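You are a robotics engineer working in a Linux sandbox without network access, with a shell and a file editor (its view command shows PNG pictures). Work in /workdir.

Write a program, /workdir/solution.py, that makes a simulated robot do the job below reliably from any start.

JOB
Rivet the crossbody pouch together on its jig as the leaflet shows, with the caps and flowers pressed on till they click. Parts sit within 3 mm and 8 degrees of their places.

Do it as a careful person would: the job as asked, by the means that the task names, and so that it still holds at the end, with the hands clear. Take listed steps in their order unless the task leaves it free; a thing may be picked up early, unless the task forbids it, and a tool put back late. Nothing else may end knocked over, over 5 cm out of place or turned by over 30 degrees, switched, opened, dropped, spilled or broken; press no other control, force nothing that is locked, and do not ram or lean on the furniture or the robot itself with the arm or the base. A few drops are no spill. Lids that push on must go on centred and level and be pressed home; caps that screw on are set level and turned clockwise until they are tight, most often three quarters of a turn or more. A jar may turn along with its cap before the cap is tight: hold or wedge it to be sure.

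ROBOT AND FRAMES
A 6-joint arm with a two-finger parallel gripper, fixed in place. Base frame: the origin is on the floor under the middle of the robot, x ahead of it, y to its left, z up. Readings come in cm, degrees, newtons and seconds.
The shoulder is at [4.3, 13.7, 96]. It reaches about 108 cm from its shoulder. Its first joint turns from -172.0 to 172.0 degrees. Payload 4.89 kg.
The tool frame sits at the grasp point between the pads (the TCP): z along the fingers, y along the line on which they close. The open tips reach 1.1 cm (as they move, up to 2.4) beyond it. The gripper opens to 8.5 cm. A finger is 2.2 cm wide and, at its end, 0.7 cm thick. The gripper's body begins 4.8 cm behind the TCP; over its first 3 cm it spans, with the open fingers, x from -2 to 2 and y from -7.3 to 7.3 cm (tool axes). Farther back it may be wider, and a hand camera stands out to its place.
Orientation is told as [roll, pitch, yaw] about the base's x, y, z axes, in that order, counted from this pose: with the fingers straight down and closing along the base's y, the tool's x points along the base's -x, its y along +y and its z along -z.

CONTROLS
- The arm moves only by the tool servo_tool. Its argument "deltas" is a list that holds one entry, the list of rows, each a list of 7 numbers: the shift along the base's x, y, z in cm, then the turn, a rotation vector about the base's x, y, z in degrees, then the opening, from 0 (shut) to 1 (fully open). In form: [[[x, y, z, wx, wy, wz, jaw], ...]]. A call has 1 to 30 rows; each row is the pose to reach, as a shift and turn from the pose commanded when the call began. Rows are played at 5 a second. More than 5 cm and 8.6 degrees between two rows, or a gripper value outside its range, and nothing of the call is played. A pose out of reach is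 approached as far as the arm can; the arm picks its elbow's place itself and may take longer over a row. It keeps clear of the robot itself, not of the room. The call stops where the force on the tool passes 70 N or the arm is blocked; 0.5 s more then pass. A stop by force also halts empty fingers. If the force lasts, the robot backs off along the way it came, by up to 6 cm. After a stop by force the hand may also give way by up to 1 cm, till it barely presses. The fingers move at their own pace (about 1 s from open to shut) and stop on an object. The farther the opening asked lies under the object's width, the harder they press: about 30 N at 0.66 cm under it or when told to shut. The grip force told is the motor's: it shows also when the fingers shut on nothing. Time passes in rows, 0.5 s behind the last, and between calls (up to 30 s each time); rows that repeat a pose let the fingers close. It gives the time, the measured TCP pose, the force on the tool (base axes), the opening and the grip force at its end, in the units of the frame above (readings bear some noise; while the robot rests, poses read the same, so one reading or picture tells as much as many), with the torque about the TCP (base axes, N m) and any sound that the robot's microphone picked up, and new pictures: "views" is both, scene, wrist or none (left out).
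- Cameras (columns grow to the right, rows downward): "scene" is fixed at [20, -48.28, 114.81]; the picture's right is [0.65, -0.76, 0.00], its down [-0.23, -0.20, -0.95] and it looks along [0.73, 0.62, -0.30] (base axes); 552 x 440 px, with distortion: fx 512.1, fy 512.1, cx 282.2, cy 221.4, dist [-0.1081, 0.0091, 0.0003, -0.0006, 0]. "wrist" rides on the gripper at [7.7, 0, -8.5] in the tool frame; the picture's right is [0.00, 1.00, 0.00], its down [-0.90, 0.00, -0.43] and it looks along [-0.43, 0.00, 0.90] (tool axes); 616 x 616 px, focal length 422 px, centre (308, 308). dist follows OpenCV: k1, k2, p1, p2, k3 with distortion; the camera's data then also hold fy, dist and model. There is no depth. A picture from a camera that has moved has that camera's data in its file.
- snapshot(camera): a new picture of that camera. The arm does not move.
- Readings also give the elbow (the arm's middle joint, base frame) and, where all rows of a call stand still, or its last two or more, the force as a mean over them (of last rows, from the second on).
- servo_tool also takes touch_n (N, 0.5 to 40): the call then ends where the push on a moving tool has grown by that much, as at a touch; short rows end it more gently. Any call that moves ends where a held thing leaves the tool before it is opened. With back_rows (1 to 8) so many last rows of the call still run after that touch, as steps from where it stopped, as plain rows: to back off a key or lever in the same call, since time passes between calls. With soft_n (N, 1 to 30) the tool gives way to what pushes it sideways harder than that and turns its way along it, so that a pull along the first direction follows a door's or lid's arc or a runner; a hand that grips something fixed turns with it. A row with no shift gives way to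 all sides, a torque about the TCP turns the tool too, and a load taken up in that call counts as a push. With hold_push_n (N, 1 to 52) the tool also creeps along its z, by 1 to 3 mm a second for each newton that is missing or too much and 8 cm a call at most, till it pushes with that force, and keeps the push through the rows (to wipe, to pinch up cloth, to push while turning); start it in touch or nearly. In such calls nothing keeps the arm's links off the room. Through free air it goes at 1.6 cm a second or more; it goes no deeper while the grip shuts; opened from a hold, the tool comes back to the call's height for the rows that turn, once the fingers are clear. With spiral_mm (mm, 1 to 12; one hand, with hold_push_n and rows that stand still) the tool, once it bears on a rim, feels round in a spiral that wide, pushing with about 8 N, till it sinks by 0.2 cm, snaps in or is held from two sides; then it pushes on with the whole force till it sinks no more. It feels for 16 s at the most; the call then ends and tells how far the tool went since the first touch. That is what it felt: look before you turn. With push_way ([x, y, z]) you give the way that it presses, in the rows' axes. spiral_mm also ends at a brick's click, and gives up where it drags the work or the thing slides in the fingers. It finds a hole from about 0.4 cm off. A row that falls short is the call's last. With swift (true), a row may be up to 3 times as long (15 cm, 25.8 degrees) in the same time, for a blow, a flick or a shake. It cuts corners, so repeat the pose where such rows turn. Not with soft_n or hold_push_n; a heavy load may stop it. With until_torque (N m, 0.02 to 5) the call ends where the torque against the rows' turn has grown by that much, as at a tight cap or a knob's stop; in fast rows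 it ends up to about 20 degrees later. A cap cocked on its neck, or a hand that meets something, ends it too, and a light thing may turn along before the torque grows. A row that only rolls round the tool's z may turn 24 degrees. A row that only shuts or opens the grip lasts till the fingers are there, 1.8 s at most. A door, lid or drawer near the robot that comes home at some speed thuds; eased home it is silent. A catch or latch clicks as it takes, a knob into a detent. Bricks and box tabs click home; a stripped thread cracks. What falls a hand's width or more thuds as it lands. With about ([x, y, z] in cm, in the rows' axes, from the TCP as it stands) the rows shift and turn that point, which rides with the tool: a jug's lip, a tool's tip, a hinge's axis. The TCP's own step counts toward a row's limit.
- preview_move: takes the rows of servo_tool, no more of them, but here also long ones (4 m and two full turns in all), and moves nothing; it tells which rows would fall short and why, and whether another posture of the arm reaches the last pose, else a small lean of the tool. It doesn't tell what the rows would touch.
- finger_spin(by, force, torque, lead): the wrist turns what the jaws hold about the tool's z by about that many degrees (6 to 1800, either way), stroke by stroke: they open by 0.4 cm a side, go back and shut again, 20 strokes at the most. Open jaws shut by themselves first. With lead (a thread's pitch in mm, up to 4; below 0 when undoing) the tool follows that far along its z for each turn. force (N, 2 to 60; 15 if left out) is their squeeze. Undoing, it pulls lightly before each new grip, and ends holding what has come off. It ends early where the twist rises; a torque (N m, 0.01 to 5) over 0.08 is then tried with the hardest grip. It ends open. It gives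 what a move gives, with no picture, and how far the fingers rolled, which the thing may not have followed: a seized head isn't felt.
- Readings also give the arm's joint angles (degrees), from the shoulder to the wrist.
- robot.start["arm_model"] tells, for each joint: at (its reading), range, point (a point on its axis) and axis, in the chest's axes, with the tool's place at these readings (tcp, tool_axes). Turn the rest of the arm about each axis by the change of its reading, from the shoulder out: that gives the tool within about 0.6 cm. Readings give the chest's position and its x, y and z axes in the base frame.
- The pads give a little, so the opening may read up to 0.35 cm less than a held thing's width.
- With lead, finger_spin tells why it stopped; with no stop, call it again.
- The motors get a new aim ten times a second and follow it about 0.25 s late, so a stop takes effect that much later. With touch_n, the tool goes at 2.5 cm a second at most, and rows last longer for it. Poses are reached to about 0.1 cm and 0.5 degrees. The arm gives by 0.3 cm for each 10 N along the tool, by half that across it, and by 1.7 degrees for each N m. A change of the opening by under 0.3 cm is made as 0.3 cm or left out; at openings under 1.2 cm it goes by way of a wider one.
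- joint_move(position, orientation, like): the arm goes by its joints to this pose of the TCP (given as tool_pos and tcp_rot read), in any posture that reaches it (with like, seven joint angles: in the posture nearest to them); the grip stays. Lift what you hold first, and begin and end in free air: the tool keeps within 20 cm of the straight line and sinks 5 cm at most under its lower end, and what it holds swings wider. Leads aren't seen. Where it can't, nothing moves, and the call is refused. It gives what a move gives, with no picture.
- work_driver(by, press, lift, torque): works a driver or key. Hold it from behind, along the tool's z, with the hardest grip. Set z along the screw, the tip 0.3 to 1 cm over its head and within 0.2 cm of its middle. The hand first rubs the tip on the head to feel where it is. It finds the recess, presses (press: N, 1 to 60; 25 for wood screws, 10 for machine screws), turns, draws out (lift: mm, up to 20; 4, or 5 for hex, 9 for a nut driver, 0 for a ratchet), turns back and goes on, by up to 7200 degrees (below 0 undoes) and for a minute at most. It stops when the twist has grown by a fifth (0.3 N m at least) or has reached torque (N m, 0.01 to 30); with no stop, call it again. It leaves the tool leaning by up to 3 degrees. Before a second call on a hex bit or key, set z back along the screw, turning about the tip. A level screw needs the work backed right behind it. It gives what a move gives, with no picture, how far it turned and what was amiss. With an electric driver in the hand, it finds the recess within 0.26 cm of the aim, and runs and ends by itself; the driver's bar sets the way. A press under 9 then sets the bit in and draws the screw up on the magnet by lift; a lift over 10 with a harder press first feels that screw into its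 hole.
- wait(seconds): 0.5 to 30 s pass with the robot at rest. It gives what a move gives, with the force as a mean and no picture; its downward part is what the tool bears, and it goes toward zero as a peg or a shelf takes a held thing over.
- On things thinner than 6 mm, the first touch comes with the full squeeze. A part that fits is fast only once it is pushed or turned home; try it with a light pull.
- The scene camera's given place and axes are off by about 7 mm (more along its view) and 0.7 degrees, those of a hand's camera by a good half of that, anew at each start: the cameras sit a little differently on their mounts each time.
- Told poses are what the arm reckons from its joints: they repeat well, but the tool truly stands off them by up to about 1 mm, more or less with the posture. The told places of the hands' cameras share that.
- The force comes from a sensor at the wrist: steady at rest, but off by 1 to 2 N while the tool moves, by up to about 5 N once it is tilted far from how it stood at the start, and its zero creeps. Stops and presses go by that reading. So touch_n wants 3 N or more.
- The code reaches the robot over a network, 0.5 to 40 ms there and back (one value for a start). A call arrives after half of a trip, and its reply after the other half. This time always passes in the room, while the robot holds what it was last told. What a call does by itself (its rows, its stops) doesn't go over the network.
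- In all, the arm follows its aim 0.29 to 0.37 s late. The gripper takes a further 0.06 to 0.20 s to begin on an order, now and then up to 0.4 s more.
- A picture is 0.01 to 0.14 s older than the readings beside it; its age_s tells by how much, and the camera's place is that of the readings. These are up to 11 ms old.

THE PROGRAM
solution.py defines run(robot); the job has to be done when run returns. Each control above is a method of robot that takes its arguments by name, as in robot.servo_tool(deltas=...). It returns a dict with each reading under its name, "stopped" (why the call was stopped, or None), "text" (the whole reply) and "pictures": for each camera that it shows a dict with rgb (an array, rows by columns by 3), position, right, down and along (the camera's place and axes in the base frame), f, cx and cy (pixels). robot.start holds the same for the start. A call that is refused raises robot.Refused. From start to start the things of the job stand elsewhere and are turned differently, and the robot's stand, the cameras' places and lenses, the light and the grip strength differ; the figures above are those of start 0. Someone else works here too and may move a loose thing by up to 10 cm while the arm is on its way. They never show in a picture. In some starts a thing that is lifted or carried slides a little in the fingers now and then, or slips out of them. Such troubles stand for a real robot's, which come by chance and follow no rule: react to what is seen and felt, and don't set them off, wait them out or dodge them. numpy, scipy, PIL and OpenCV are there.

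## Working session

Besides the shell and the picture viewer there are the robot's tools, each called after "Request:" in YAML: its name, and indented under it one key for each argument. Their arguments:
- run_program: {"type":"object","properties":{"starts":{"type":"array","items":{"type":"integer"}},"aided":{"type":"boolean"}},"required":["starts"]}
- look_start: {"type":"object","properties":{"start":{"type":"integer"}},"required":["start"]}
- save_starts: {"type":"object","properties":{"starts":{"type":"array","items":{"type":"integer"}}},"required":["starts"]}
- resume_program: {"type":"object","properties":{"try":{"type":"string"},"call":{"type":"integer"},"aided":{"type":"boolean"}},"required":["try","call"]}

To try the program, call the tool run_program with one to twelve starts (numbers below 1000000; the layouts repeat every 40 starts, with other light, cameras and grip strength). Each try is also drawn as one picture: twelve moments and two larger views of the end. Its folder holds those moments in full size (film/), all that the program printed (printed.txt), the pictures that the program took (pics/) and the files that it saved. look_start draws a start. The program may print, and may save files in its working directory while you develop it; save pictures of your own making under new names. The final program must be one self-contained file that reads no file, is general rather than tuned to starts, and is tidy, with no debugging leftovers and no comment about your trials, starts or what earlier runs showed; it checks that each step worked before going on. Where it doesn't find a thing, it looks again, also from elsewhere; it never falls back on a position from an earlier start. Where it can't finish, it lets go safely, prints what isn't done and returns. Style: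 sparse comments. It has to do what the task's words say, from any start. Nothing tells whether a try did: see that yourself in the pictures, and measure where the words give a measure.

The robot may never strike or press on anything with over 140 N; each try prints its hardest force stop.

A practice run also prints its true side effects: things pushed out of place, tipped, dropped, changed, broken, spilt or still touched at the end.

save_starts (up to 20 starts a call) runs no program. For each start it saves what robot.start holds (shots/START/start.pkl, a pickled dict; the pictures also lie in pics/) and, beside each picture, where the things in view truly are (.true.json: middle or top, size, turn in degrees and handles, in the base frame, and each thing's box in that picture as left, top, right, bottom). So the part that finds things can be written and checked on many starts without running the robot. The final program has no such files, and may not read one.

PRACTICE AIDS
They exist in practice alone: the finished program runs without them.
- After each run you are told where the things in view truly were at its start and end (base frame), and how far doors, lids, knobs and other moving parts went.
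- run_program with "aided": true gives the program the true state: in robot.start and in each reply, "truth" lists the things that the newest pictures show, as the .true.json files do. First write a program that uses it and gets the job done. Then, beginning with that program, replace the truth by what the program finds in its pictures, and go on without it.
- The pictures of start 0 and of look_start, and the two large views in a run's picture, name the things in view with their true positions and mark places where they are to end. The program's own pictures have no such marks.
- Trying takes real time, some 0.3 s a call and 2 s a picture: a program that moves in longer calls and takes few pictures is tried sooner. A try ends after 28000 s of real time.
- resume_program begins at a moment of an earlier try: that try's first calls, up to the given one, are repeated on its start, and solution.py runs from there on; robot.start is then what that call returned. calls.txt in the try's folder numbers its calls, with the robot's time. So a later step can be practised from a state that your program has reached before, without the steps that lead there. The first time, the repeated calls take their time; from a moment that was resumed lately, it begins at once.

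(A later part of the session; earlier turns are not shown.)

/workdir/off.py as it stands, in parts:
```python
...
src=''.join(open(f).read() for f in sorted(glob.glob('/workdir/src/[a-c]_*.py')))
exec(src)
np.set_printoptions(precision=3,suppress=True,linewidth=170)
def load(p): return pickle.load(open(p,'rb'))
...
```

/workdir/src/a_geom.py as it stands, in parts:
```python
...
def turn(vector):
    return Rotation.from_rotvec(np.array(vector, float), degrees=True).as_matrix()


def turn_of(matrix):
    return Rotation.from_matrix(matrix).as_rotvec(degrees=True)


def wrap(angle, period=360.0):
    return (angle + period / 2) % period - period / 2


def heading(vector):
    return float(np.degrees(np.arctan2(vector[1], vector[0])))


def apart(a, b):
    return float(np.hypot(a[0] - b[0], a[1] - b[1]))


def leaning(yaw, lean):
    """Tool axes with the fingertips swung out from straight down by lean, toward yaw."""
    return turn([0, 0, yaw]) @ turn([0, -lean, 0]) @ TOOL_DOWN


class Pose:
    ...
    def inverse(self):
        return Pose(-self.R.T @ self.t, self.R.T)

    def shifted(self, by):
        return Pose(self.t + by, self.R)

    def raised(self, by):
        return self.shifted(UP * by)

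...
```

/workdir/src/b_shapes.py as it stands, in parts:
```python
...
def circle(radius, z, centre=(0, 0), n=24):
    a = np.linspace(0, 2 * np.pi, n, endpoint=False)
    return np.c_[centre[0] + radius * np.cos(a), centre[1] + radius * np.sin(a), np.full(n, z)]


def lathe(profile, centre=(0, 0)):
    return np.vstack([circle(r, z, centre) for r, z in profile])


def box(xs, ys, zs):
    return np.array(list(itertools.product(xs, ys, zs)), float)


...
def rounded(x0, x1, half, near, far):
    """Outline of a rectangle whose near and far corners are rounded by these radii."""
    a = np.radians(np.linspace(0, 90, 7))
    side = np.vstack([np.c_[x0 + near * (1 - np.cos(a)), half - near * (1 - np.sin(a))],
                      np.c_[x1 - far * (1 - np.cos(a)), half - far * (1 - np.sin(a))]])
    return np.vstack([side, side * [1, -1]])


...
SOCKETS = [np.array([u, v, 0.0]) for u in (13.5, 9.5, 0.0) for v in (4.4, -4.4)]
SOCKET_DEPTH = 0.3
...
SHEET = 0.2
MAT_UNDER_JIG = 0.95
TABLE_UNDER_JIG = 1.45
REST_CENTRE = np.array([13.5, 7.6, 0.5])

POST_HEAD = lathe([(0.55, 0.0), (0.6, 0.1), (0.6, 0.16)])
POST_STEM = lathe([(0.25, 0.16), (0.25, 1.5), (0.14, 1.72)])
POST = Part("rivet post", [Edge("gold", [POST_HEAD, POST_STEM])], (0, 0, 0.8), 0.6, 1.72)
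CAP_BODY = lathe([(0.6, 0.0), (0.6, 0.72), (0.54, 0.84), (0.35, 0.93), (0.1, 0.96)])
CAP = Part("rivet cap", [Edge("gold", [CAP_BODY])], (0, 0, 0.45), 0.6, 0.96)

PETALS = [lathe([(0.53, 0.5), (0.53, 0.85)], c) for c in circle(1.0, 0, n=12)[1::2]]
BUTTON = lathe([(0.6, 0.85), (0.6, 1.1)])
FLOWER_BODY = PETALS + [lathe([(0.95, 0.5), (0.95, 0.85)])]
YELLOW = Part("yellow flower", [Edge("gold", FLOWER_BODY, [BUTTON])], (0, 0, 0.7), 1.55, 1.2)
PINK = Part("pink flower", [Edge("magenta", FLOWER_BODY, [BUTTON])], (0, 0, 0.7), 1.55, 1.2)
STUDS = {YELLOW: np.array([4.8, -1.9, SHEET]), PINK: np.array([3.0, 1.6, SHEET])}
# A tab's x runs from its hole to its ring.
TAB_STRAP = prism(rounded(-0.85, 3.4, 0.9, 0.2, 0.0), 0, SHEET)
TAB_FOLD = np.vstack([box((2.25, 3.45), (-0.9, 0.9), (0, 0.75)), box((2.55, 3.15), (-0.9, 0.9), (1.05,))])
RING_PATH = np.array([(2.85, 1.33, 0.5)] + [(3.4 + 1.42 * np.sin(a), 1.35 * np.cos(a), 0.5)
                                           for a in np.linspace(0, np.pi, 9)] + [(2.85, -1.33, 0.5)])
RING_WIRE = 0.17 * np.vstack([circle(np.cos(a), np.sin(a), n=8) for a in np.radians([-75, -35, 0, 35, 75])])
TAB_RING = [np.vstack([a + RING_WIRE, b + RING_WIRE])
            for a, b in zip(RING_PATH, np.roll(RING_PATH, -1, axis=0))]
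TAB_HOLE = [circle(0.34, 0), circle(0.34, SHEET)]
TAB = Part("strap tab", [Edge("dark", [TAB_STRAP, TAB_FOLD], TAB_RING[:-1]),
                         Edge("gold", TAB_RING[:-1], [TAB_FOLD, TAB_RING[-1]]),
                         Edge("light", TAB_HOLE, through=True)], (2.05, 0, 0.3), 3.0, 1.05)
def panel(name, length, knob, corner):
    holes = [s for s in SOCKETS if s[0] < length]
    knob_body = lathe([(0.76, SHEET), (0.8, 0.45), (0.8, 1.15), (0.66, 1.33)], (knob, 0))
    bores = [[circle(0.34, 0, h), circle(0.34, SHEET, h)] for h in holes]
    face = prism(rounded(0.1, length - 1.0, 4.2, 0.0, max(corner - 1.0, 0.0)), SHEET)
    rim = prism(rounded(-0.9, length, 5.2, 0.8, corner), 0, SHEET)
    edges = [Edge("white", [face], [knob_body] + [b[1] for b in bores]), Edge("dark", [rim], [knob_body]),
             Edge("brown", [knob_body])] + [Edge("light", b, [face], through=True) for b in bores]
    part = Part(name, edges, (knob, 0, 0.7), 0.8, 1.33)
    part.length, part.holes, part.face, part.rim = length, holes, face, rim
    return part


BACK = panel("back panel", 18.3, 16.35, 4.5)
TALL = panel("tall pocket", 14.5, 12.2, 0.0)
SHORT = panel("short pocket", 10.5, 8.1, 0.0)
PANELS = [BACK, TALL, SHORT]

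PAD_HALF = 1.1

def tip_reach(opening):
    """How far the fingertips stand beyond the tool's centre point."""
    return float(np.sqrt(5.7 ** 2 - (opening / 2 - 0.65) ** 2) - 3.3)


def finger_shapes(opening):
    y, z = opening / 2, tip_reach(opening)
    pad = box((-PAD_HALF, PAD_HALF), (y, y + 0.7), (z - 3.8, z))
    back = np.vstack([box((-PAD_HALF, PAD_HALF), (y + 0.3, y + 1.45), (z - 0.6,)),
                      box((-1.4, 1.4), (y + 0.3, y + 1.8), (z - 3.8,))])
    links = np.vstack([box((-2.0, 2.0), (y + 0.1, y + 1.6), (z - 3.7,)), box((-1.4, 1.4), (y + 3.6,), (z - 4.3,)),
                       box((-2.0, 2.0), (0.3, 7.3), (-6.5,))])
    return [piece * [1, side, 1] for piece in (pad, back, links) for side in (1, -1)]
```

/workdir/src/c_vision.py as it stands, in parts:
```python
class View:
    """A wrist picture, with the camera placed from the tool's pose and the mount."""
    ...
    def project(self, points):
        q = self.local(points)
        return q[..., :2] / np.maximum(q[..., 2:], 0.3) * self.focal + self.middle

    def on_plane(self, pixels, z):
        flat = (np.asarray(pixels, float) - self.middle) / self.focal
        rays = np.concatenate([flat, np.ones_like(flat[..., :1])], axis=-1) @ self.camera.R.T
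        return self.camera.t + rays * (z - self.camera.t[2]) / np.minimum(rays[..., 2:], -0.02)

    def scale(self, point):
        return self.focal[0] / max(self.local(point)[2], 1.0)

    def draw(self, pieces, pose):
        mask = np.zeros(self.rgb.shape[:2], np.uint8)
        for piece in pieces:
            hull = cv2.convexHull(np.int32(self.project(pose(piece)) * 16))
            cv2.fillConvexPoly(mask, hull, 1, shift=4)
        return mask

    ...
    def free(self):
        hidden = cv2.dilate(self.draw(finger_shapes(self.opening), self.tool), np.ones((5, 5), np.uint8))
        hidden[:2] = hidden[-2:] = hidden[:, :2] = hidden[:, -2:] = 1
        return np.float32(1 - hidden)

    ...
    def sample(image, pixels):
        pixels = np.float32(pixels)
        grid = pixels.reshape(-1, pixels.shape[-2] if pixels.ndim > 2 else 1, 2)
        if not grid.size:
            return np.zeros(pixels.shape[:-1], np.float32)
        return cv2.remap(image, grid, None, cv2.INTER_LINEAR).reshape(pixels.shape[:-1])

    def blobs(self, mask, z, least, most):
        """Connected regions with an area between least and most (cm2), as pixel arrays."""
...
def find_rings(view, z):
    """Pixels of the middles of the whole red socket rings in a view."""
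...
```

```bash
cd /workdir; python3 - <<'E'
import re
p='src/b_shapes.py'; s=open(p).read()
def rep(a,b):
    global s
    assert a in s,a; s=s.replace(a,b)
rep("MAT_UNDER_JIG = 0.95","MAT_UNDER_JIG = 0.93")
rep("TABLE_UNDER_JIG = 1.45","TABLE_UNDER_JIG = 1.4\nJIG_PLATE = (-2.8, 20.2, 9.9)")
rep("lathe([(0.55, 0.0), (0.6, 0.1), (0.6, 0.16)])","lathe([(0.42, 0.0), (0.6, 0.2), (0.6, 0.31)])")
rep("lathe([(0.25, 0.16), (0.25, 1.5), (0.14, 1.72)])","lathe([(0.24, 0.3), (0.24, 1.52), (0.14, 1.73)])")
rep("(0, 0, 0.8), 0.6, 1.72)","(0, 0, 0.8), 0.6, 1.73)")
rep("lathe([(0.6, 0.0), (0.6, 0.72), (0.54, 0.84), (0.35, 0.93), (0.1, 0.96)])","lathe([(0.585, 0.02), (0.585, 0.71), (0.53, 0.82), (0.35, 0.92), (0.1, 0.95)])")
rep("0.6, 0.96)","0.6, 0.95)")
rep("lathe([(0.53, 0.5), (0.53, 0.85)], c) for c in circle(1.0,","lathe([(0.545, 0.45), (0.545, 0.86)], c) for c in circle(1.045,")
rep("lathe([(0.6, 0.85), (0.6, 1.1)])","lathe([(0.58, 0.86), (0.58, 1.12)])")
rep("lathe([(0.95, 0.5), (0.95, 0.85)])","lathe([(0.95, 0.45), (0.95, 0.86)])")
rep("rounded(-0.85, 3.4, 0.9, 0.2, 0.0), 0, SHEET)","rounded(-0.83, 3.3, 0.89, 0.2, 0.0), 0, SHEET)")
rep("np.vstack([box((2.25, 3.45), (-0.9, 0.9), (0, 0.75)), box((2.55, 3.15), (-0.9, 0.9), (1.05,))])",
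    "np.vstack([box((2.85 - half, 2.85 + half), (-0.89, 0.89), (z,))\n                      for half, z in ((0.48, 0.0), (0.48, 0.7), (0.39, 0.91), (0.18, 1.0))])")
rep("[(2.85, 1.33, 0.5)] + [(3.4 + 1.42 * np.sin(a), 1.35 * np.cos(a), 0.5)","[(2.85, 1.25, 0.5)] + [(3.48 + 1.27 * np.sin(a), 1.25 * np.cos(a), 0.5)")
rep("(2.85, -1.33, 0.5)","(2.85, -1.25, 0.5)")
rep("RING_WIRE = 0.17","RING_WIRE = 0.185")
rep("[circle(0.34, 0), circle(0.34, SHEET)]","[circle(0.35, 0), circle(0.35, SHEET)]")
rep("(0.76, SHEET), (0.8, 0.45), (0.8, 1.15), (0.66, 1.33)","(0.75, SHEET), (0.79, 0.45), (0.79, 1.16), (0.65, 1.34)")
rep("rounded(0.1, length - 1.0, 4.2,","rounded(0.11, length - 1.01, 4.19,")
rep("18.3, 16.35, 4.5","18.3, 16.3, 4.05"); rep("14.5, 12.2","14.5, 12.1")
rep("""    pad = box((-PAD_HALF, PAD_HALF), (y, y + 0.7), (z - 3.8, z))
    back = np.vstack([box((-PAD_HALF, PAD_HALF), (y + 0.3, y + 1.45), (z - 0.6,)),
                      box((-1.4, 1.4), (y + 0.3, y + 1.8), (z - 3.8,))])
    links = np.vstack([box((-2.0, 2.0), (y + 0.1, y + 1.6), (z - 3.7,)), box((-1.4, 1.4), (y + 3.6,), (z - 4.3,)),
                       box((-2.0, 2.0), (0.3, 7.3), (-6.5,))])""",
"""    pad = box((-PAD_HALF, PAD_HALF), (y, y + 0.65), (z - 3.8, z))
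    back = np.vstack([box((-0.8, 0.8), (y + 0.3, y + 1.35), (z - 0.55,)),
                      box((-0.8, 0.8), (y + 0.3, y + 1.7), (z - 3.8,))])
    links = np.vstack([box((-1.3, 1.3), (y + 0.1, y + 1.6), (z - 3.8,)), box((-0.8, 0.8), (y + 3.4,), (z - 3.8,)),
                       box((-2.0, 2.0), (0.3, 7.3), (-6.5,))])""")
open(p,'w').write(s)
E
cat > src/d_find.py <<'E'
def find_jig(view):
    """The jig's pose from its two lilac rests, borne out by the red rings before them."""
    depth = view.camera.t[2] - 30
    lilac = (view["magenta"] > 0.06) & (view["blue"] > 0.04) & (view["white"] > 0.3)
    rests = [(p.mean(axis=0), len(p)) for p in view.blobs(lilac, depth, 2, 60)]
    best, most = None, 3.5
    for (a, size_a), (b, size_b) in itertools.permutations(rests, 2):
        z = view.camera.t[2] - 30 * 2 * REST_CENTRE[1] / apart(view.on_plane(a, depth), view.on_plane(b, depth))
        left, right = view.on_plane(a, z), view.on_plane(b, z)
        if not all(5 < n / view.scale(p) ** 2 < 18 for n, p in ((size_a, left), (size_b, right))):
            continue
        jig = Pose((left + right) / 2, yaw=heading(left - right) - 90) * Pose(-REST_CENTRE * [1, 0, 1])
        near = np.vstack([circle(r, 0) for r in np.arange(0.3, 1.4, 0.1)])
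        redness = [view.sample(view["red"], view.project(jig(s + near))) for s in SOCKETS]
        rings = sum(np.percentile(r, 93) - np.median(r) > 0.025 for r in redness)
        if rings > most:
            best, most = jig, rings
    return best


def overlap(view, found, pixels):
    """Intersection over union of a fitted silhouette and a region of the picture."""
    region = np.zeros(view.free.shape, np.uint8)
    region[pixels[:, 1], pixels[:, 0]] = 1
    cv2.drawContours(region, cv2.findContours(region, cv2.RETR_EXTERNAL, cv2.CHAIN_APPROX_SIMPLE)[0], -1, 1, -1)
    shape = view.draw(found.part.edges[0].pieces, found.pose) * np.uint8(view.free)
    return np.count_nonzero(shape & region) / max(np.count_nonzero(shape | region), 1)


def stood_at(view, part, pixels, z, yaw=0.0):
    middle = view.on_plane(pixels.mean(axis=0), z + 0.45 * part.height)
    return Pose([middle[0], middle[1], z], yaw=yaw)


def find_rivet(view, pixels, z):
    fits = [fit(view, part, stood_at(view, part, pixels, z), ROUND, 0.4) for part in (POST, CAP)]
    scores = [overlap(view, f, pixels) for f in fits]
    best = int(np.argmax(scores))
    fits[best].score = scores  #DEV
    return fits[best] if scores[best] > 0.62 and fits[best].share > 0.55 else None


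def find_flower(view, part, pixels, z):
    fits = [fit(view, part, stood_at(view, part, pixels, z, yaw), FLAT, 0.4) for yaw in (0, 20, -20)]
    best = max(fits, key=lambda f: f.share)
    return best if best.share > 0.6 and overlap(view, best, pixels) > 0.65 else None


def navy(view):
    return np.float32((view["blue"] > 0.0) & (view["light"] < 0.68))


def find_tab(view, pixels, z):
    """Searches round a piece of gold ring for the navy strap that belongs to it."""
    ring = np.vstack([RING_PATH[1:-1], (RING_PATH[1:-2] + RING_PATH[2:-1]) / 2])
    strap = box((-0.6, 0.7, 1.4, 2.0, 2.8), (-0.6, 0.6), (SHEET,))
    beside = np.vstack([box((0.0, 1.0), (-1.4, 1.4), (0,)), [(-1.3, 0, 0)]])
    middle = view.on_plane(pixels.mean(axis=0), z + 0.5) - UP * 0.5
    shifts = box(np.arange(-1.2, 1.3, 0.2), np.arange(-1.2, 1.3, 0.2), (0,))
    gold, dark = cv2.GaussianBlur(np.float32(view["gold"] > 0.35), (0, 0), 1.0), navy(view)
    best, most = None, 1.1
    for yaw in range(0, 360, 8):
        pose = Pose(middle, yaw=yaw) * Pose((-4.0, 0, 0))
        score = sum(weight * view.sample(image, view.project(pose(points) + shifts[:, None])).mean(axis=1)
                    for weight, image, points in ((1, gold, ring), (1, dark, strap), (-0.3, dark, beside)))
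        if score.max() > most:
            best, most = pose.shifted(shifts[np.argmax(score)]), score.max()
    found = best and fit(view, TAB, best, FLAT, 0.3)
    return found if found and found.share > 0.5 and found.shares[1] > 0.4 else None


def find_panel(view, pixels, z):
    """Tells a panel by the size of its white face; its knob shows which way it lies."""
    centre, size, angle = cv2.minAreaRect(np.float32(view.on_plane(pixels, z + SHEET)[:, :2]))
    fits = []
    for part, quarter in itertools.product(PANELS, range(4)):
        length, width = size[quarter % 2], size[1 - quarter % 2]
        if abs(width / 8.4 - 1) < 0.17 and abs(length / (part.length - 1.1) - 1) < 0.17:
            pose = Pose([*centre, z], yaw=angle + 90 * quarter) * Pose((0.45 - part.length / 2, 0, 0))
            knob = view.sample(view["brown"], view.project(pose(part.centre + circle(0.4, 0))))
            if np.mean(knob > 0.2) > 0.3:
                fits.append(fit(view, part, pose, (1.0, 1.0, 0.3, 2.0, 2.0, 5.0), 0.9))
    best = max(fits, key=lambda f: f.share + f.shares[2], default=None)
    return best if best and best.share > 0.7 and best.shares[2] > 0.4 else None


def find_parts(view, ground):
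    """All the parts that stand whole in a view. ground gives the height under a region, or None."""
    found, guess = [], view.tool.t[2] - 12

    def regions(mask, least, most):
        for pixels in view.blobs(cv2.morphologyEx(np.uint8(mask), cv2.MORPH_CLOSE, np.ones((3, 3))) > 0,
                                 ground(view, None), least, most):
            z = ground(view, pixels)
            if z is not None and not any(apart(view.on_plane(pixels.mean(axis=0), z + 0.5), f.place)
                                         < f.part.radius for f in found if f):
                yield pixels, z, len(pixels) / view.scale(view.on_plane(pixels.mean(axis=0), z)) ** 2

    for level in (0.45, 0.3, 0.6):
        found += [find_panel(view, pixels, z) for pixels, z, _ in regions(view["white"] > level, 25, 170)]
        found = [f for i, f in enumerate(found) if f and not any(g and apart(f.place, g.place) < 2 for g in found[:i])]
    for pixels, z, _ in regions((view["magenta"] > 0.1) & (view["red"] > 0.12), 2.5, 12):
        found.append(find_flower(view, PINK, pixels, z))
    for pixels, z, area in regions(view["gold"] > 0.42, 0.25, 12):
        if area > 3.0:
            found.append(find_flower(view, YELLOW, pixels, z))
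        else:
            found.append(find_rivet(view, pixels, z) or find_tab(view, pixels, z))
    return [f for f in found if f]


E
sed -i 's/found, guess = \[\], view.tool.t\[2\] - 12/found = []/' src/d_find.py
cat > src/e_arm.py <<'E'
class Unfinished(Exception):
    pass


class Arm:
    """Moves the tool through poses and keeps the newest readings."""

    def __init__(self, robot):
        self.robot = robot
        self.read(robot.start)
        self.aim, self.jaw = self.tool, min(self.opening, FULL_OPENING)
        model = robot.start["arm_model"]
        points = np.array(model["point"]) + robot.start["chest position"]
        across, tool_z = np.array(model["axis"][1]), self.tool.R[:, 2]

        def gap(a, b):
            return np.linalg.norm(np.cross(a - b, across))

        self.base = points[0]
        self.stretch = gap(points[3], points[1]) + gap(points[4], points[3])
        self.hand = np.dot(self.tool.t - points[5], tool_z)
        wrist = self.tool.t - self.hand * tool_z
        self.side, self.crank = np.dot(wrist - self.base, across), gap(wrist, points[4])

    def read(self, reply):
        self.reply = reply
        self.tool = Pose(reply["tool_pos"], Rotation.from_euler("xyz", reply["tcp_rot"], degrees=True).as_matrix() @ TOOL_DOWN)
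        self.opening = reply["gripper_width"]
        self.force = np.array(reply.get("mean force", reply["contact_force"]), float)

    def bearing(self, pose):
        """Direction of the arm's plane with the tool at a pose."""
        wrist = pose.t - self.hand * pose.R[:, 2] - self.base
        return heading(wrist) - np.degrees(np.arcsin(np.clip(self.side / np.hypot(*wrist[:2]), -1, 1)))

    def slack(self, pose):
        """How much farther the arm could stretch with the tool at a pose."""
        across = turn([0, 0, self.bearing(pose)])[:, 1]
        crank = np.cross(pose.R[:, 2], across)
        end = pose.t - self.hand * pose.R[:, 2] - self.crank * crank / np.linalg.norm(crank) - self.side * across
        return self.stretch - np.linalg.norm(end - self.base)

    def wrist_turn(self, pose):
        return wrap(heading(pose.R[:, 1]) - 90 - self.bearing(pose))

    def reaches(self, pose, slack=0.4):
        return self.slack(pose) > slack and abs(self.wrist_turn(pose)) < 171

    def drawn_in(self, pose):
        while self.slack(pose) < 0.8:
            pose = pose.shifted(turn([0, 0, self.bearing(pose)]) @ [-0.5, 0, 0])
        return pose

    def between(self, a, b, step):
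        """Poses from a to b, turning the way round that the wrist allows."""
        swing = self.wrist_turn(b) + self.bearing(b) - self.wrist_turn(a) - self.bearing(a)
        rest = turn_of(turn([0, 0, -swing]) @ b.R @ a.R.T)
        count = int(np.ceil(max(np.linalg.norm(b.t - a.t) / step, (abs(swing) + np.linalg.norm(rest)) / 7.5, 1e-3)))
        return [Pose(a.t + (b.t - a.t) * s, turn([0, 0, swing * s]) @ turn(rest * s) @ a.R)
                for s in np.arange(1, count + 1) / count]

    def play(self, poses, opening=None, look=False, **options):
        """Plays poses as rows. Returns whether the last one was reached without a stop."""
        self.jaw = self.jaw if opening is None else opening
        for first in range(0, len(poses), 22):
            chunk = poses[first:first + 22]
            rows = [[*map(float, p.t - self.aim.t), *map(float, turn_of(p.R @ self.aim.R.T)),
                     float(self.jaw / FULL_OPENING)] for p in chunk]
            views = "wrist" if look and first + 22 >= len(poses) else "none"
            self.read(self.robot.servo_tool(deltas=[rows], views=views, **options))
            log_call(self, chunk[-1])  #DEV
            if self.reply["stopped"] or "out of reach" in self.reply["text"]:
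                self.aim = self.tool
                return False
            self.aim = chunk[-1]
        return True

    def move(self, *way, step=4.0, **options):
        poses = []
        for pose in way:
            poses += self.between(poses[-1] if poses else self.aim, pose, step)
        reached = self.play(poses + poses[-1:], **options)
        if reached and np.linalg.norm(self.tool.t - self.aim.t) < 0.15:
            drift = turn(0.4 * turn_of(self.tool.R @ self.aim.R.T))
            self.aim = Pose(self.aim.t + 0.4 * (self.tool.t - self.aim.t), drift @ self.aim.R)
        return reached

    def settle(self, pose, lever=2.0, within=0.035):
        """Nudges the tool until it reads as at the pose, for a point lever cm from it."""
        for _ in range(4):
            shift, twist = pose.t - self.tool.t, turn_of(pose.R @ self.tool.R.T)
            if np.hypot(*shift[:2]) < within and np.radians(abs(twist[2])) * lever < within \
                    and abs(shift[2]) < 0.1 and np.linalg.norm(twist) < 0.6:
                return
            self.play(self.between(self.aim, Pose(self.aim.t + shift, turn(twist) @ self.aim.R), 1.0))

    def grip(self, opening):
        self.play([self.aim] * 3, opening)


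E
sed -i 's/^PAD_HALF = 1.1/FULL_OPENING = 8.5\nPAD_HALF = 1.1/' src/b_shapes.py
cat > src/f_job.py <<'E'
LEAN = 18.0
CARRY = 3.0


class Grip:
    """Where the pads take a part: low is the height of their lowest corner, ahead how far the
    part's grip point lies beyond that corner, gape the opening before and after."""

    def __init__(self, point, low, ahead, width, gape):
        self.point, self.low, self.ahead, self.width, self.gape = np.array([*point, 0.0]), low, ahead, width, gape

    def tool(self, pose, yaw, lean):
        R = leaning(yaw, lean)
        corner = pose(self.point) + UP * self.low - turn([0, 0, yaw]) @ [self.ahead, 0, 0]
        return Pose(corner - R @ [PAD_HALF, 0, tip_reach(self.width)], R)


GRIPS = {POST: Grip((0, 0), 0.5, 0.5, 0.48, 2.0), CAP: Grip((0, 0), 0.13, 0.45, 1.18, 2.3),
         YELLOW: Grip((0, 0), 0.35, 0.6, 3.0, 4.2), PINK: Grip((0, 0), 0.35, 0.6, 3.0, 4.2),
         TAB: Grip((3.65, 0), 0.28, 0.35, 2.6, 3.7),
         **{p: Grip(p.centre[:2], 0.32, 0.45, 1.58, 3.0) for p in PANELS}}


class Job:
    def __init__(self, robot):
        self.arm = Arm(robot)
        picture = robot.start["pictures"]["wrist"]
        told = Pose(picture["position"], self.axes(picture))
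        self.told_mount = self.mount = self.arm.tool.inverse() * told
        self.balance = np.ones(3)
        self.jig = None
        self.loose = []
        self.seated = []
        self.mats = {}

    @staticmethod
    def axes(picture):
        return Rotation.from_matrix(np.c_[picture["right"], picture["down"], picture["along"]]).as_matrix()

    def view(self):
        arm = self.arm
        picture = arm.reply["pictures"].get("wrist") or arm.robot.snapshot(camera="wrist")["pictures"]["wrist"]
        tool = Pose(arm.tool.t, self.axes(picture) @ self.told_mount.R.T)
        view = View(picture, tool, self.mount, arm.opening, self.balance)
        log_view(self, view)  #DEV
        return view

    def travel(self, goal, hang=0.3, step=4.0, **options):
        """Rises clear of the work, crosses on the robot's side of both ends, and comes down at goal."""
        start, way = self.arm.aim, []

        def clear(pose):
            tip = pose([[x, 0, tip_reach(1.3)] for x in (-PAD_HALF, PAD_HALF)])[:, 2].min()
            return pose.raised(max(0.0, self.jig.t[2] + CARRY + hang - tip))

        way.append(clear(start))
        if abs(goal.t[1] - start.t[1]) > 14 and abs(goal.t[0] - start.t[0]) > 4:
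            near, far = sorted((clear(start), clear(goal)), key=lambda p: p.t[0])
            way.append(self.arm.drawn_in(Pose([near.t[0] + 2, 0.8 * far.t[1] + 0.2 * near.t[1], far.t[2]], far.R)))
        way += [clear(goal), goal]
        way = [p for p, q in zip(way, [start] + way) if p is goal or np.linalg.norm(p.t - q.t) > 0.05]
        if not self.arm.move(*way, step=step, **options):
            raise Unfinished("the arm was stopped on its way")

    def look_at(self, point, height, yaw=0.0, lean=15.0, slope=30.0):
        """A view of a point from height above it, along a line that slopes this far from plumb."""
        R = leaning(yaw, lean)
        camera = point + turn([0, 0, yaw]) @ [-height * np.tan(np.radians(slope)), 0, height]
        self.travel(self.arm.drawn_in(Pose(camera - R @ self.mount.t, R)), opening=FULL_OPENING, look=True)
        return self.view()

    def locate_jig(self):
        arm = self.arm
        level = max(arm.tool.t[2], arm.base[2] + 8)
        for ahead, left in ((62, 15), (62, -10), (62, 40), (48, 15), (48, -20), (48, 45), (62, 5), (62, 28)):
            arm.move(Pose([arm.base[0] + ahead, left, level], leaning(0, 12)), opening=FULL_OPENING, look=True)
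            self.jig = find_jig(self.view())
            if self.jig and self.calibrate():
                return
        raise Unfinished("the jig was not found")

    def calibrate(self):
        """Solves for the camera's mount and the jig's pose from the socket rings, seen from several sides."""
        sights = []
        for u, height, yaw, lean, slope in ((6.5, 17, 0, 12, 30), (5, 16, 65, 14, 33), (5, 16, -65, 14, 33),
                                            (6.5, 13, 0, 32, 48), (5, 14, 0, 0, 20)):
            view = self.look_at(self.jig([u, 0, 0]), height, yaw, lean, slope)
            if not sights:
                plate = view.project(self.jig(box(np.arange(2, 12), np.arange(-2.5, 3), (0,))))
                grey = np.array([np.median(view.sample(c, plate)) for c in cv2.split(view.rgb)])
                self.balance = grey.mean() / grey
                view = self.view()
            for pixel in find_rings(view, self.jig.t[2]):
                gaps = [apart(self.jig(s), view.on_plane(pixel, self.jig.t[2])) for s in SOCKETS]
                if min(gaps) < 1.9:
                    sights.append((view, SOCKETS[np.argmin(gaps)], pixel))
        if len(sights) < 14:
            return False

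        def solved(x):
            return self.told_mount * Pose(x[:3], turn(x[3:6])), Pose(x[6:9], yaw=x[9])

        def misses(x):
            mount, jig = solved(x)
            for view, _, _ in sights:
                view.camera = view.tool * mount
            gaps = [(view.on_plane(pixel, jig.t[2]) - jig(socket))[:2] for view, socket, pixel in sights]
            return np.r_[np.concatenate(gaps), 0.02 * x[:6]]

        result = least_squares(misses, np.r_[np.zeros(6), self.jig.t, self.jig.yaw], loss="soft_l1", f_scale=0.03)
        print("calib", len(sights), result.x, result.fun.std(), self.balance)  #DEV
        if np.median(np.abs(result.fun)) > 0.05:
            return False
        self.mount, self.jig = solved(result.x)
        return True

    def ground(self, view, pixels):
        """Height of what a region of the picture stands on, or None where no part can be."""
        top = self.jig.t[2]
        if pixels is None:
            return top - MAT_UNDER_JIG
        u, v, _ = self.jig.inverse()(view.on_plane(pixels.mean(axis=0), top + 0.5))
        if u > JIG_PLATE[1] + 1:
            return None
        if u > JIG_PLATE[0] and abs(v) < JIG_PLATE[2]:
            return top + SHEET * sum(part in PANELS and abs(v) < 5.2 and -0.9 < u < part.length for part, _ in self.seated)
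        spot = view.on_plane(pixels.mean(axis=0), top - 0.5)
        around = view.project(spot + np.vstack([circle(r, -0.4) for r in ((2, 3) if len(pixels) < 3000 else (7, 8))]))
        wood = np.mean(view.sample(view["brown"], around) > 0.15)
        green = np.mean(view.sample(view["green"], around) > 0.04)
        return top - (TABLE_UNDER_JIG if wood > 0.5 and green < 0.15 else MAT_UNDER_JIG)

    def note(self, view):
        """Updates what lies loose from a view."""
        found = [f for f in find_parts(view, self.ground)
                 if not any(f.part in (part, CAP) and apart(f.place, pose(part.centre)) < 0.6 or
                            f.part is POST and part is CAP and apart(f.place, pose.t) < 1 for part, pose in self.seated)]

        def in_view(f):
            return view.sample(view.free, view.project(f.place + circle(f.part.radius + 0.5, 0))).min() > 0.99

        self.loose = found + [f for f in self.loose if not in_view(f)
                              and not any(g.part is f.part and apart(f.place, g.place) < 1.5 for g in found)]
        print("note", [(f.part.name[:1] + f.part.name.split()[1][:2], *np.round(f.place[:2], 1).tolist()) for f in found])  #DEV

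    def survey(self, side):
        """Looks over the tray on one side of the jig."""
        view = self.look_at(self.mats.get(side, self.jig([1, 29 * side, -1])), 27)
        mats = list(view.blobs(view["green"] > 0.04, self.jig.t[2] - MAT_UNDER_JIG, 60, 1000))
        if mats:
            spots = view.on_plane(np.vstack(mats), self.jig.t[2] - MAT_UNDER_JIG)
            spots = spots[np.sign(self.jig.inverse()(spots)[:, 1]) == side]
            if len(spots):
                self.mats[side] = np.array([*cv2.minAreaRect(np.float32(spots[:, :2]))[0], spots[0, 2]])
        self.note(view)

    def search(self, part):
        """Yields the loose parts of a kind, looking farther afield whenever none is known."""
        home = 1 if part in (BACK, TALL) else -1
        looks = [functools.partial(self.survey, side) for side in (home, home, -home)]
        looks += [lambda u=u, v=v: self.note(self.look_at(self.jig([u, v * home, -1]), 22))
                  for u, v in ((7, 0), (-5, 14), (9, 18), (-5, 38), (9, 38), (-6, -6), (-5, -20), (9, -20))]
        for look in [None] + looks:
            if look:
                look()
            while any(f.part is part for f in self.loose):
                yield [f for f in self.loose if f.part is part]

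    def plan(self, found, seat):
        """Tool poses that take a part and seat it with one grip, leaning no more than the reach needs."""
        part, grip, arm = found.part, GRIPS[found.part], self.arm
        period = 60.0 if part in STUDS else 360.0
        swing = 0.0 if part in (POST, CAP) else wrap(found.pose.yaw - seat.yaw, period)
        pose = Pose(found.pose.t, yaw=seat.yaw + swing) if part not in PANELS else found.pose
        yaws = (0, 12, 24) if part in PANELS else (0,)
        for slack, lean, yaw in itertools.product((0.9, 0.4, 0.1), np.arange(LEAN, 48, 2.0), yaws):
            place = grip.tool(seat, self.jig.yaw + yaw, lean)
            pick = pose * seat.inverse() * place
            if all(arm.reaches(p.raised(up), slack) for p in (pick, place) for up in (0, 3)):
                return pick, pose
        return None

    def take(self, part, seat):
        """Picks up a part of a kind; returns its pose in the tool's frame."""
        arm, grip = self.arm, GRIPS[part]
        for _, candidates in zip(range(8), self.search(part)):
            plans = [(f, self.plan(f, seat)) for f in candidates]
            found, plan = max(plans, key=lambda p: arm.slack(p[1][0]) if p[1] else -1)
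            self.loose.remove(found)
            if not plan:
                continue
            self.travel(plan[0].raised(3.0), opening=grip.gape, look=True)
            view = self.view()
            spread = ROUND if part in (POST, CAP) else (0.5, 0.5, 0.05, 0.5, 0.5, 3) if part in PANELS else FLAT
            close = fit(view, part, found.pose, spread, 0.5)
            log_fit("close", close, found.pose)  #DEV
            plan = close.share > 0.6 and self.plan(close, seat)
            if not plan:
                self.loose = [f for f in self.loose if f.part is not part]
                continue
            pick, pose = plan
            arm.move(pick.raised(1.0), pick, step=0.5, touch_n=6)
            arm.grip(0.0)
            held = arm.tool.inverse() * pose
            held.t[1] -= held(grip.point)[1]
            print("grip", part.name, arm.opening, arm.tool.t - pick.t, arm.force, "lean", round(np.degrees(np.arccos(-pick.R[2, 2]))), arm.reply["joint angles"][3])  #DEV
            if abs(arm.opening - grip.width) < 0.3:
                arm.move(arm.aim.raised(1.5), step=0.6)
                return held
            arm.grip(grip.gape)
            self.loose = [f for f in self.loose if f.part is not part]
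        raise Unfinished(f"no {part.name} could be found and picked up")

    def in_hand(self, part, held):
        view = self.view()
        spread = (0.15, 0.1, 0.08, 1.0, 1.0, 2.0) if part in PANELS else (0.15, 0.04, 0.03, 0.5, 1.0, 1.0)
        found = fit(view, part, view.tool * held, spread, 0.3, turn([0, 0, heading(view.tool.R[:, 1]) - 90]))
        log_fit("hand", found, view.tool * held)  #DEV
        return view.tool.inverse() * found.pose, view

    def bring(self, part, held, seat, hover):
        """Carries the held part to hover over its seat. Returns the tool's pose that would seat it."""
        self.travel((seat * held.inverse()).raised(hover), hang=GRIPS[part].low, step=3.0, look=True)
        held, view = self.in_hand(part, held)
        goal = seat * held.inverse()
        self.arm.settle(goal.raised(hover), part.length if part in PANELS else 4.0)
        return goal

    def let_go(self, part):
        self.arm.grip(GRIPS[part].width + 0.9)
        self.arm.move(self.arm.aim.raised(2.5), step=0.8, look=True)

    def lay(self, part, seat, hover):
        arm = self.arm
        goal = self.bring(part, self.take(part, seat), seat, hover)
        arm.move(arm.aim.raised(goal.t[2] + 0.03 - arm.tool.t[2]), step=0.2, touch_n=5)
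        print("laid", part.name, arm.tool.t - goal.t, turn_of(arm.tool.R @ goal.R.T), arm.force)  #DEV
        self.let_go(part)
        view = self.view()
        log_fit("after", fit(view, part, seat, (0.2, 0.2, 0.1, 1, 1, 2) if part in PANELS else FLAT, 0.3), seat)  #DEV
        self.seated.append((part, seat))

    def press(self, part, seat, hover):
        arm = self.arm
        goal = self.bring(part, self.take(part, seat), seat, hover)
        arm.move(arm.aim.raised(goal.t[2] + 0.6 - arm.tool.t[2]), step=0.2, touch_n=5)
        for i in range(14):
            arm.play([arm.aim.raised(-0.1)] * 2)
            print("  press", part.name, arm.tool.t - goal.t, arm.force, arm.opening, {k: v for k, v in arm.reply.items() if "sound" in k or "hear" in k})
            if arm.force[2] > 30:
                break
        print(arm.reply["text"])
        arm.move(goal)
        self.let_go(part)
        log_fit("after", fit(self.view(), part, seat, (0.03, 0.03, 0.3, 1, 1, 5), 0.3), seat)  #DEV
        self.seated.append((part, seat))

    def work(self):
        self.locate_jig()
        for socket in SOCKETS:
            self.lay(POST, self.jig * Pose(socket - UP * SOCKET_DEPTH), 1.0)
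        for layer, part in enumerate(PANELS):
            self.lay(part, self.jig.raised(layer * SHEET), 2.0 - layer * SHEET)
        for socket in SOCKETS[:2]:
            self.lay(TAB, self.jig * Pose(socket + UP * 2 * SHEET, yaw=90 * np.sign(socket[1])), 1.6)
        for socket in SOCKETS:
            self.press(CAP, self.jig * Pose(socket + UP * 3 * SHEET), 1.8)
        for part, stud in STUDS.items():
            self.press(part, self.jig * Pose(stud + UP * 2 * SHEET), 1.8)
        self.look_at(self.jig([8, 0, 0]), 17)


def run(robot):
    job = Job(robot)
    try:
        job.work()
    except Unfinished as reason:
        print("Not done:", reason)
E
cat > dev_tail.py <<'E'


import pickle as _pk, os as _os
np.set_printoptions(precision=2, suppress=True, linewidth=200)
_n = [0]
_calls = [0]
def log_view(job, view):
    _n[0] += 1
    pic = {k: v for k, v in view.picture.items() if k != "rgb"}
    ok, png = cv2.imencode(".png", np.asarray(view.picture["rgb"]))
    _pk.dump(dict(pic=pic, png=png, tool=(view.tool.t, view.tool.R), mount=(job.mount.t, job.mount.R), opening=view.opening,
                  balance=job.balance, jig=job.jig and (job.jig.t, job.jig.R), seated=[(p.name, q.t, q.R) for p, q in job.seated]), open(f"v{_n[0]:03d}.pkl", "wb"))
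def log_call(arm, pose):
    r = arm.reply
    extra = [l for l in r["text"].split("\n") if not l.startswith(("time", "tool_pos", "tcp_rot", "contact_f", "mean f", "moment", "gripper_w", "grasp_f", "joint a", "elbow", "joints allow", "chest", "pictures"))]
    if extra:
        print("   !", r["time"], [e[:110] for e in extra], arm.force)
def log_fit(tag, f, ref):
    print(f"{tag} v{_n[0]} {f.part.name}", f.pose.t, "d", f.pose(f.part.centre) - ref(f.part.centre), turn_of(f.pose.R @ ref.R.T), f.shares[:3], f.counts[:3])
E
cat > build.py <<'E'
import glob,sys
src=''.join(open(f).read() for f in sorted(glob.glob('/workdir/src/*.py')))
if 'final' in sys.argv: src=''.join(l for l in src.splitlines(True) if '#DEV' not in l)
else: src+=open('/workdir/dev_tail.py').read()
compile(src,'s','exec'); open('/workdir/solution.py','w').write(src)
E
python3 build.py; sed -i 's/\[a-c\]_/*/' off.py; sed -i "s#^exec(src)#exec(src+open('/workdir/dev_tail.py').read())#" off.py; cat > an6.py <<'E'
from off import *
for s in range(30):
    d=load(f'shots/{s}/start.pkl')
    class Rb: start=d
    j=Job(Rb); pc=d['pictures']['wrist']; v=View(pc,j.arm.tool,j.mount,8.5,[1,1,1]); J=find_jig(v)
    if s<2: print(j.arm.stretch,j.arm.hand,j.arm.side,j.arm.crank,j.arm.slack(j.arm.tool),j.arm.bearing(j.arm.tool),j.arm.wrist_turn(j.arm.tool),d['joint angles'])
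    if J: print(s,J.t,round(J.yaw,1))
E
python3 an6.py
```

```text
81.6992129572061 24.19999999999999 13.377508999999998 9.981399000000001 28.825769402834602 7.214994678962254 -7.114994678962233 [7.2, 6.9, 0.0, 99.5, 106.3, 90.0, 7.2]
0 [85.599 16.734 75.741] -0.7
81.69571326037777 24.209999999999994 13.422896 9.986834999999997 24.43679930241526 -55.05844277613572 55.058442776135735 [-55.1, 14.4, 0.0, 91.1, 105.5, 90.0, -55.0]
2 [75.442 11.649 76.521] 0.4
3 [87.194 21.339 75.105] 0.1
5 [80.214 21.682 76.309] 0.4
6 [74.717 16.425 76.279] -0.6
8 [75.297 16.399 76.033] 0.5
11 [84.264 21.402 73.284] 1.2
12 [81.968 16.793 75.002] -0.5
16 [79.972 17.194 75.948] -0.1
28 [70.089  6.626 75.236] -0.6
```

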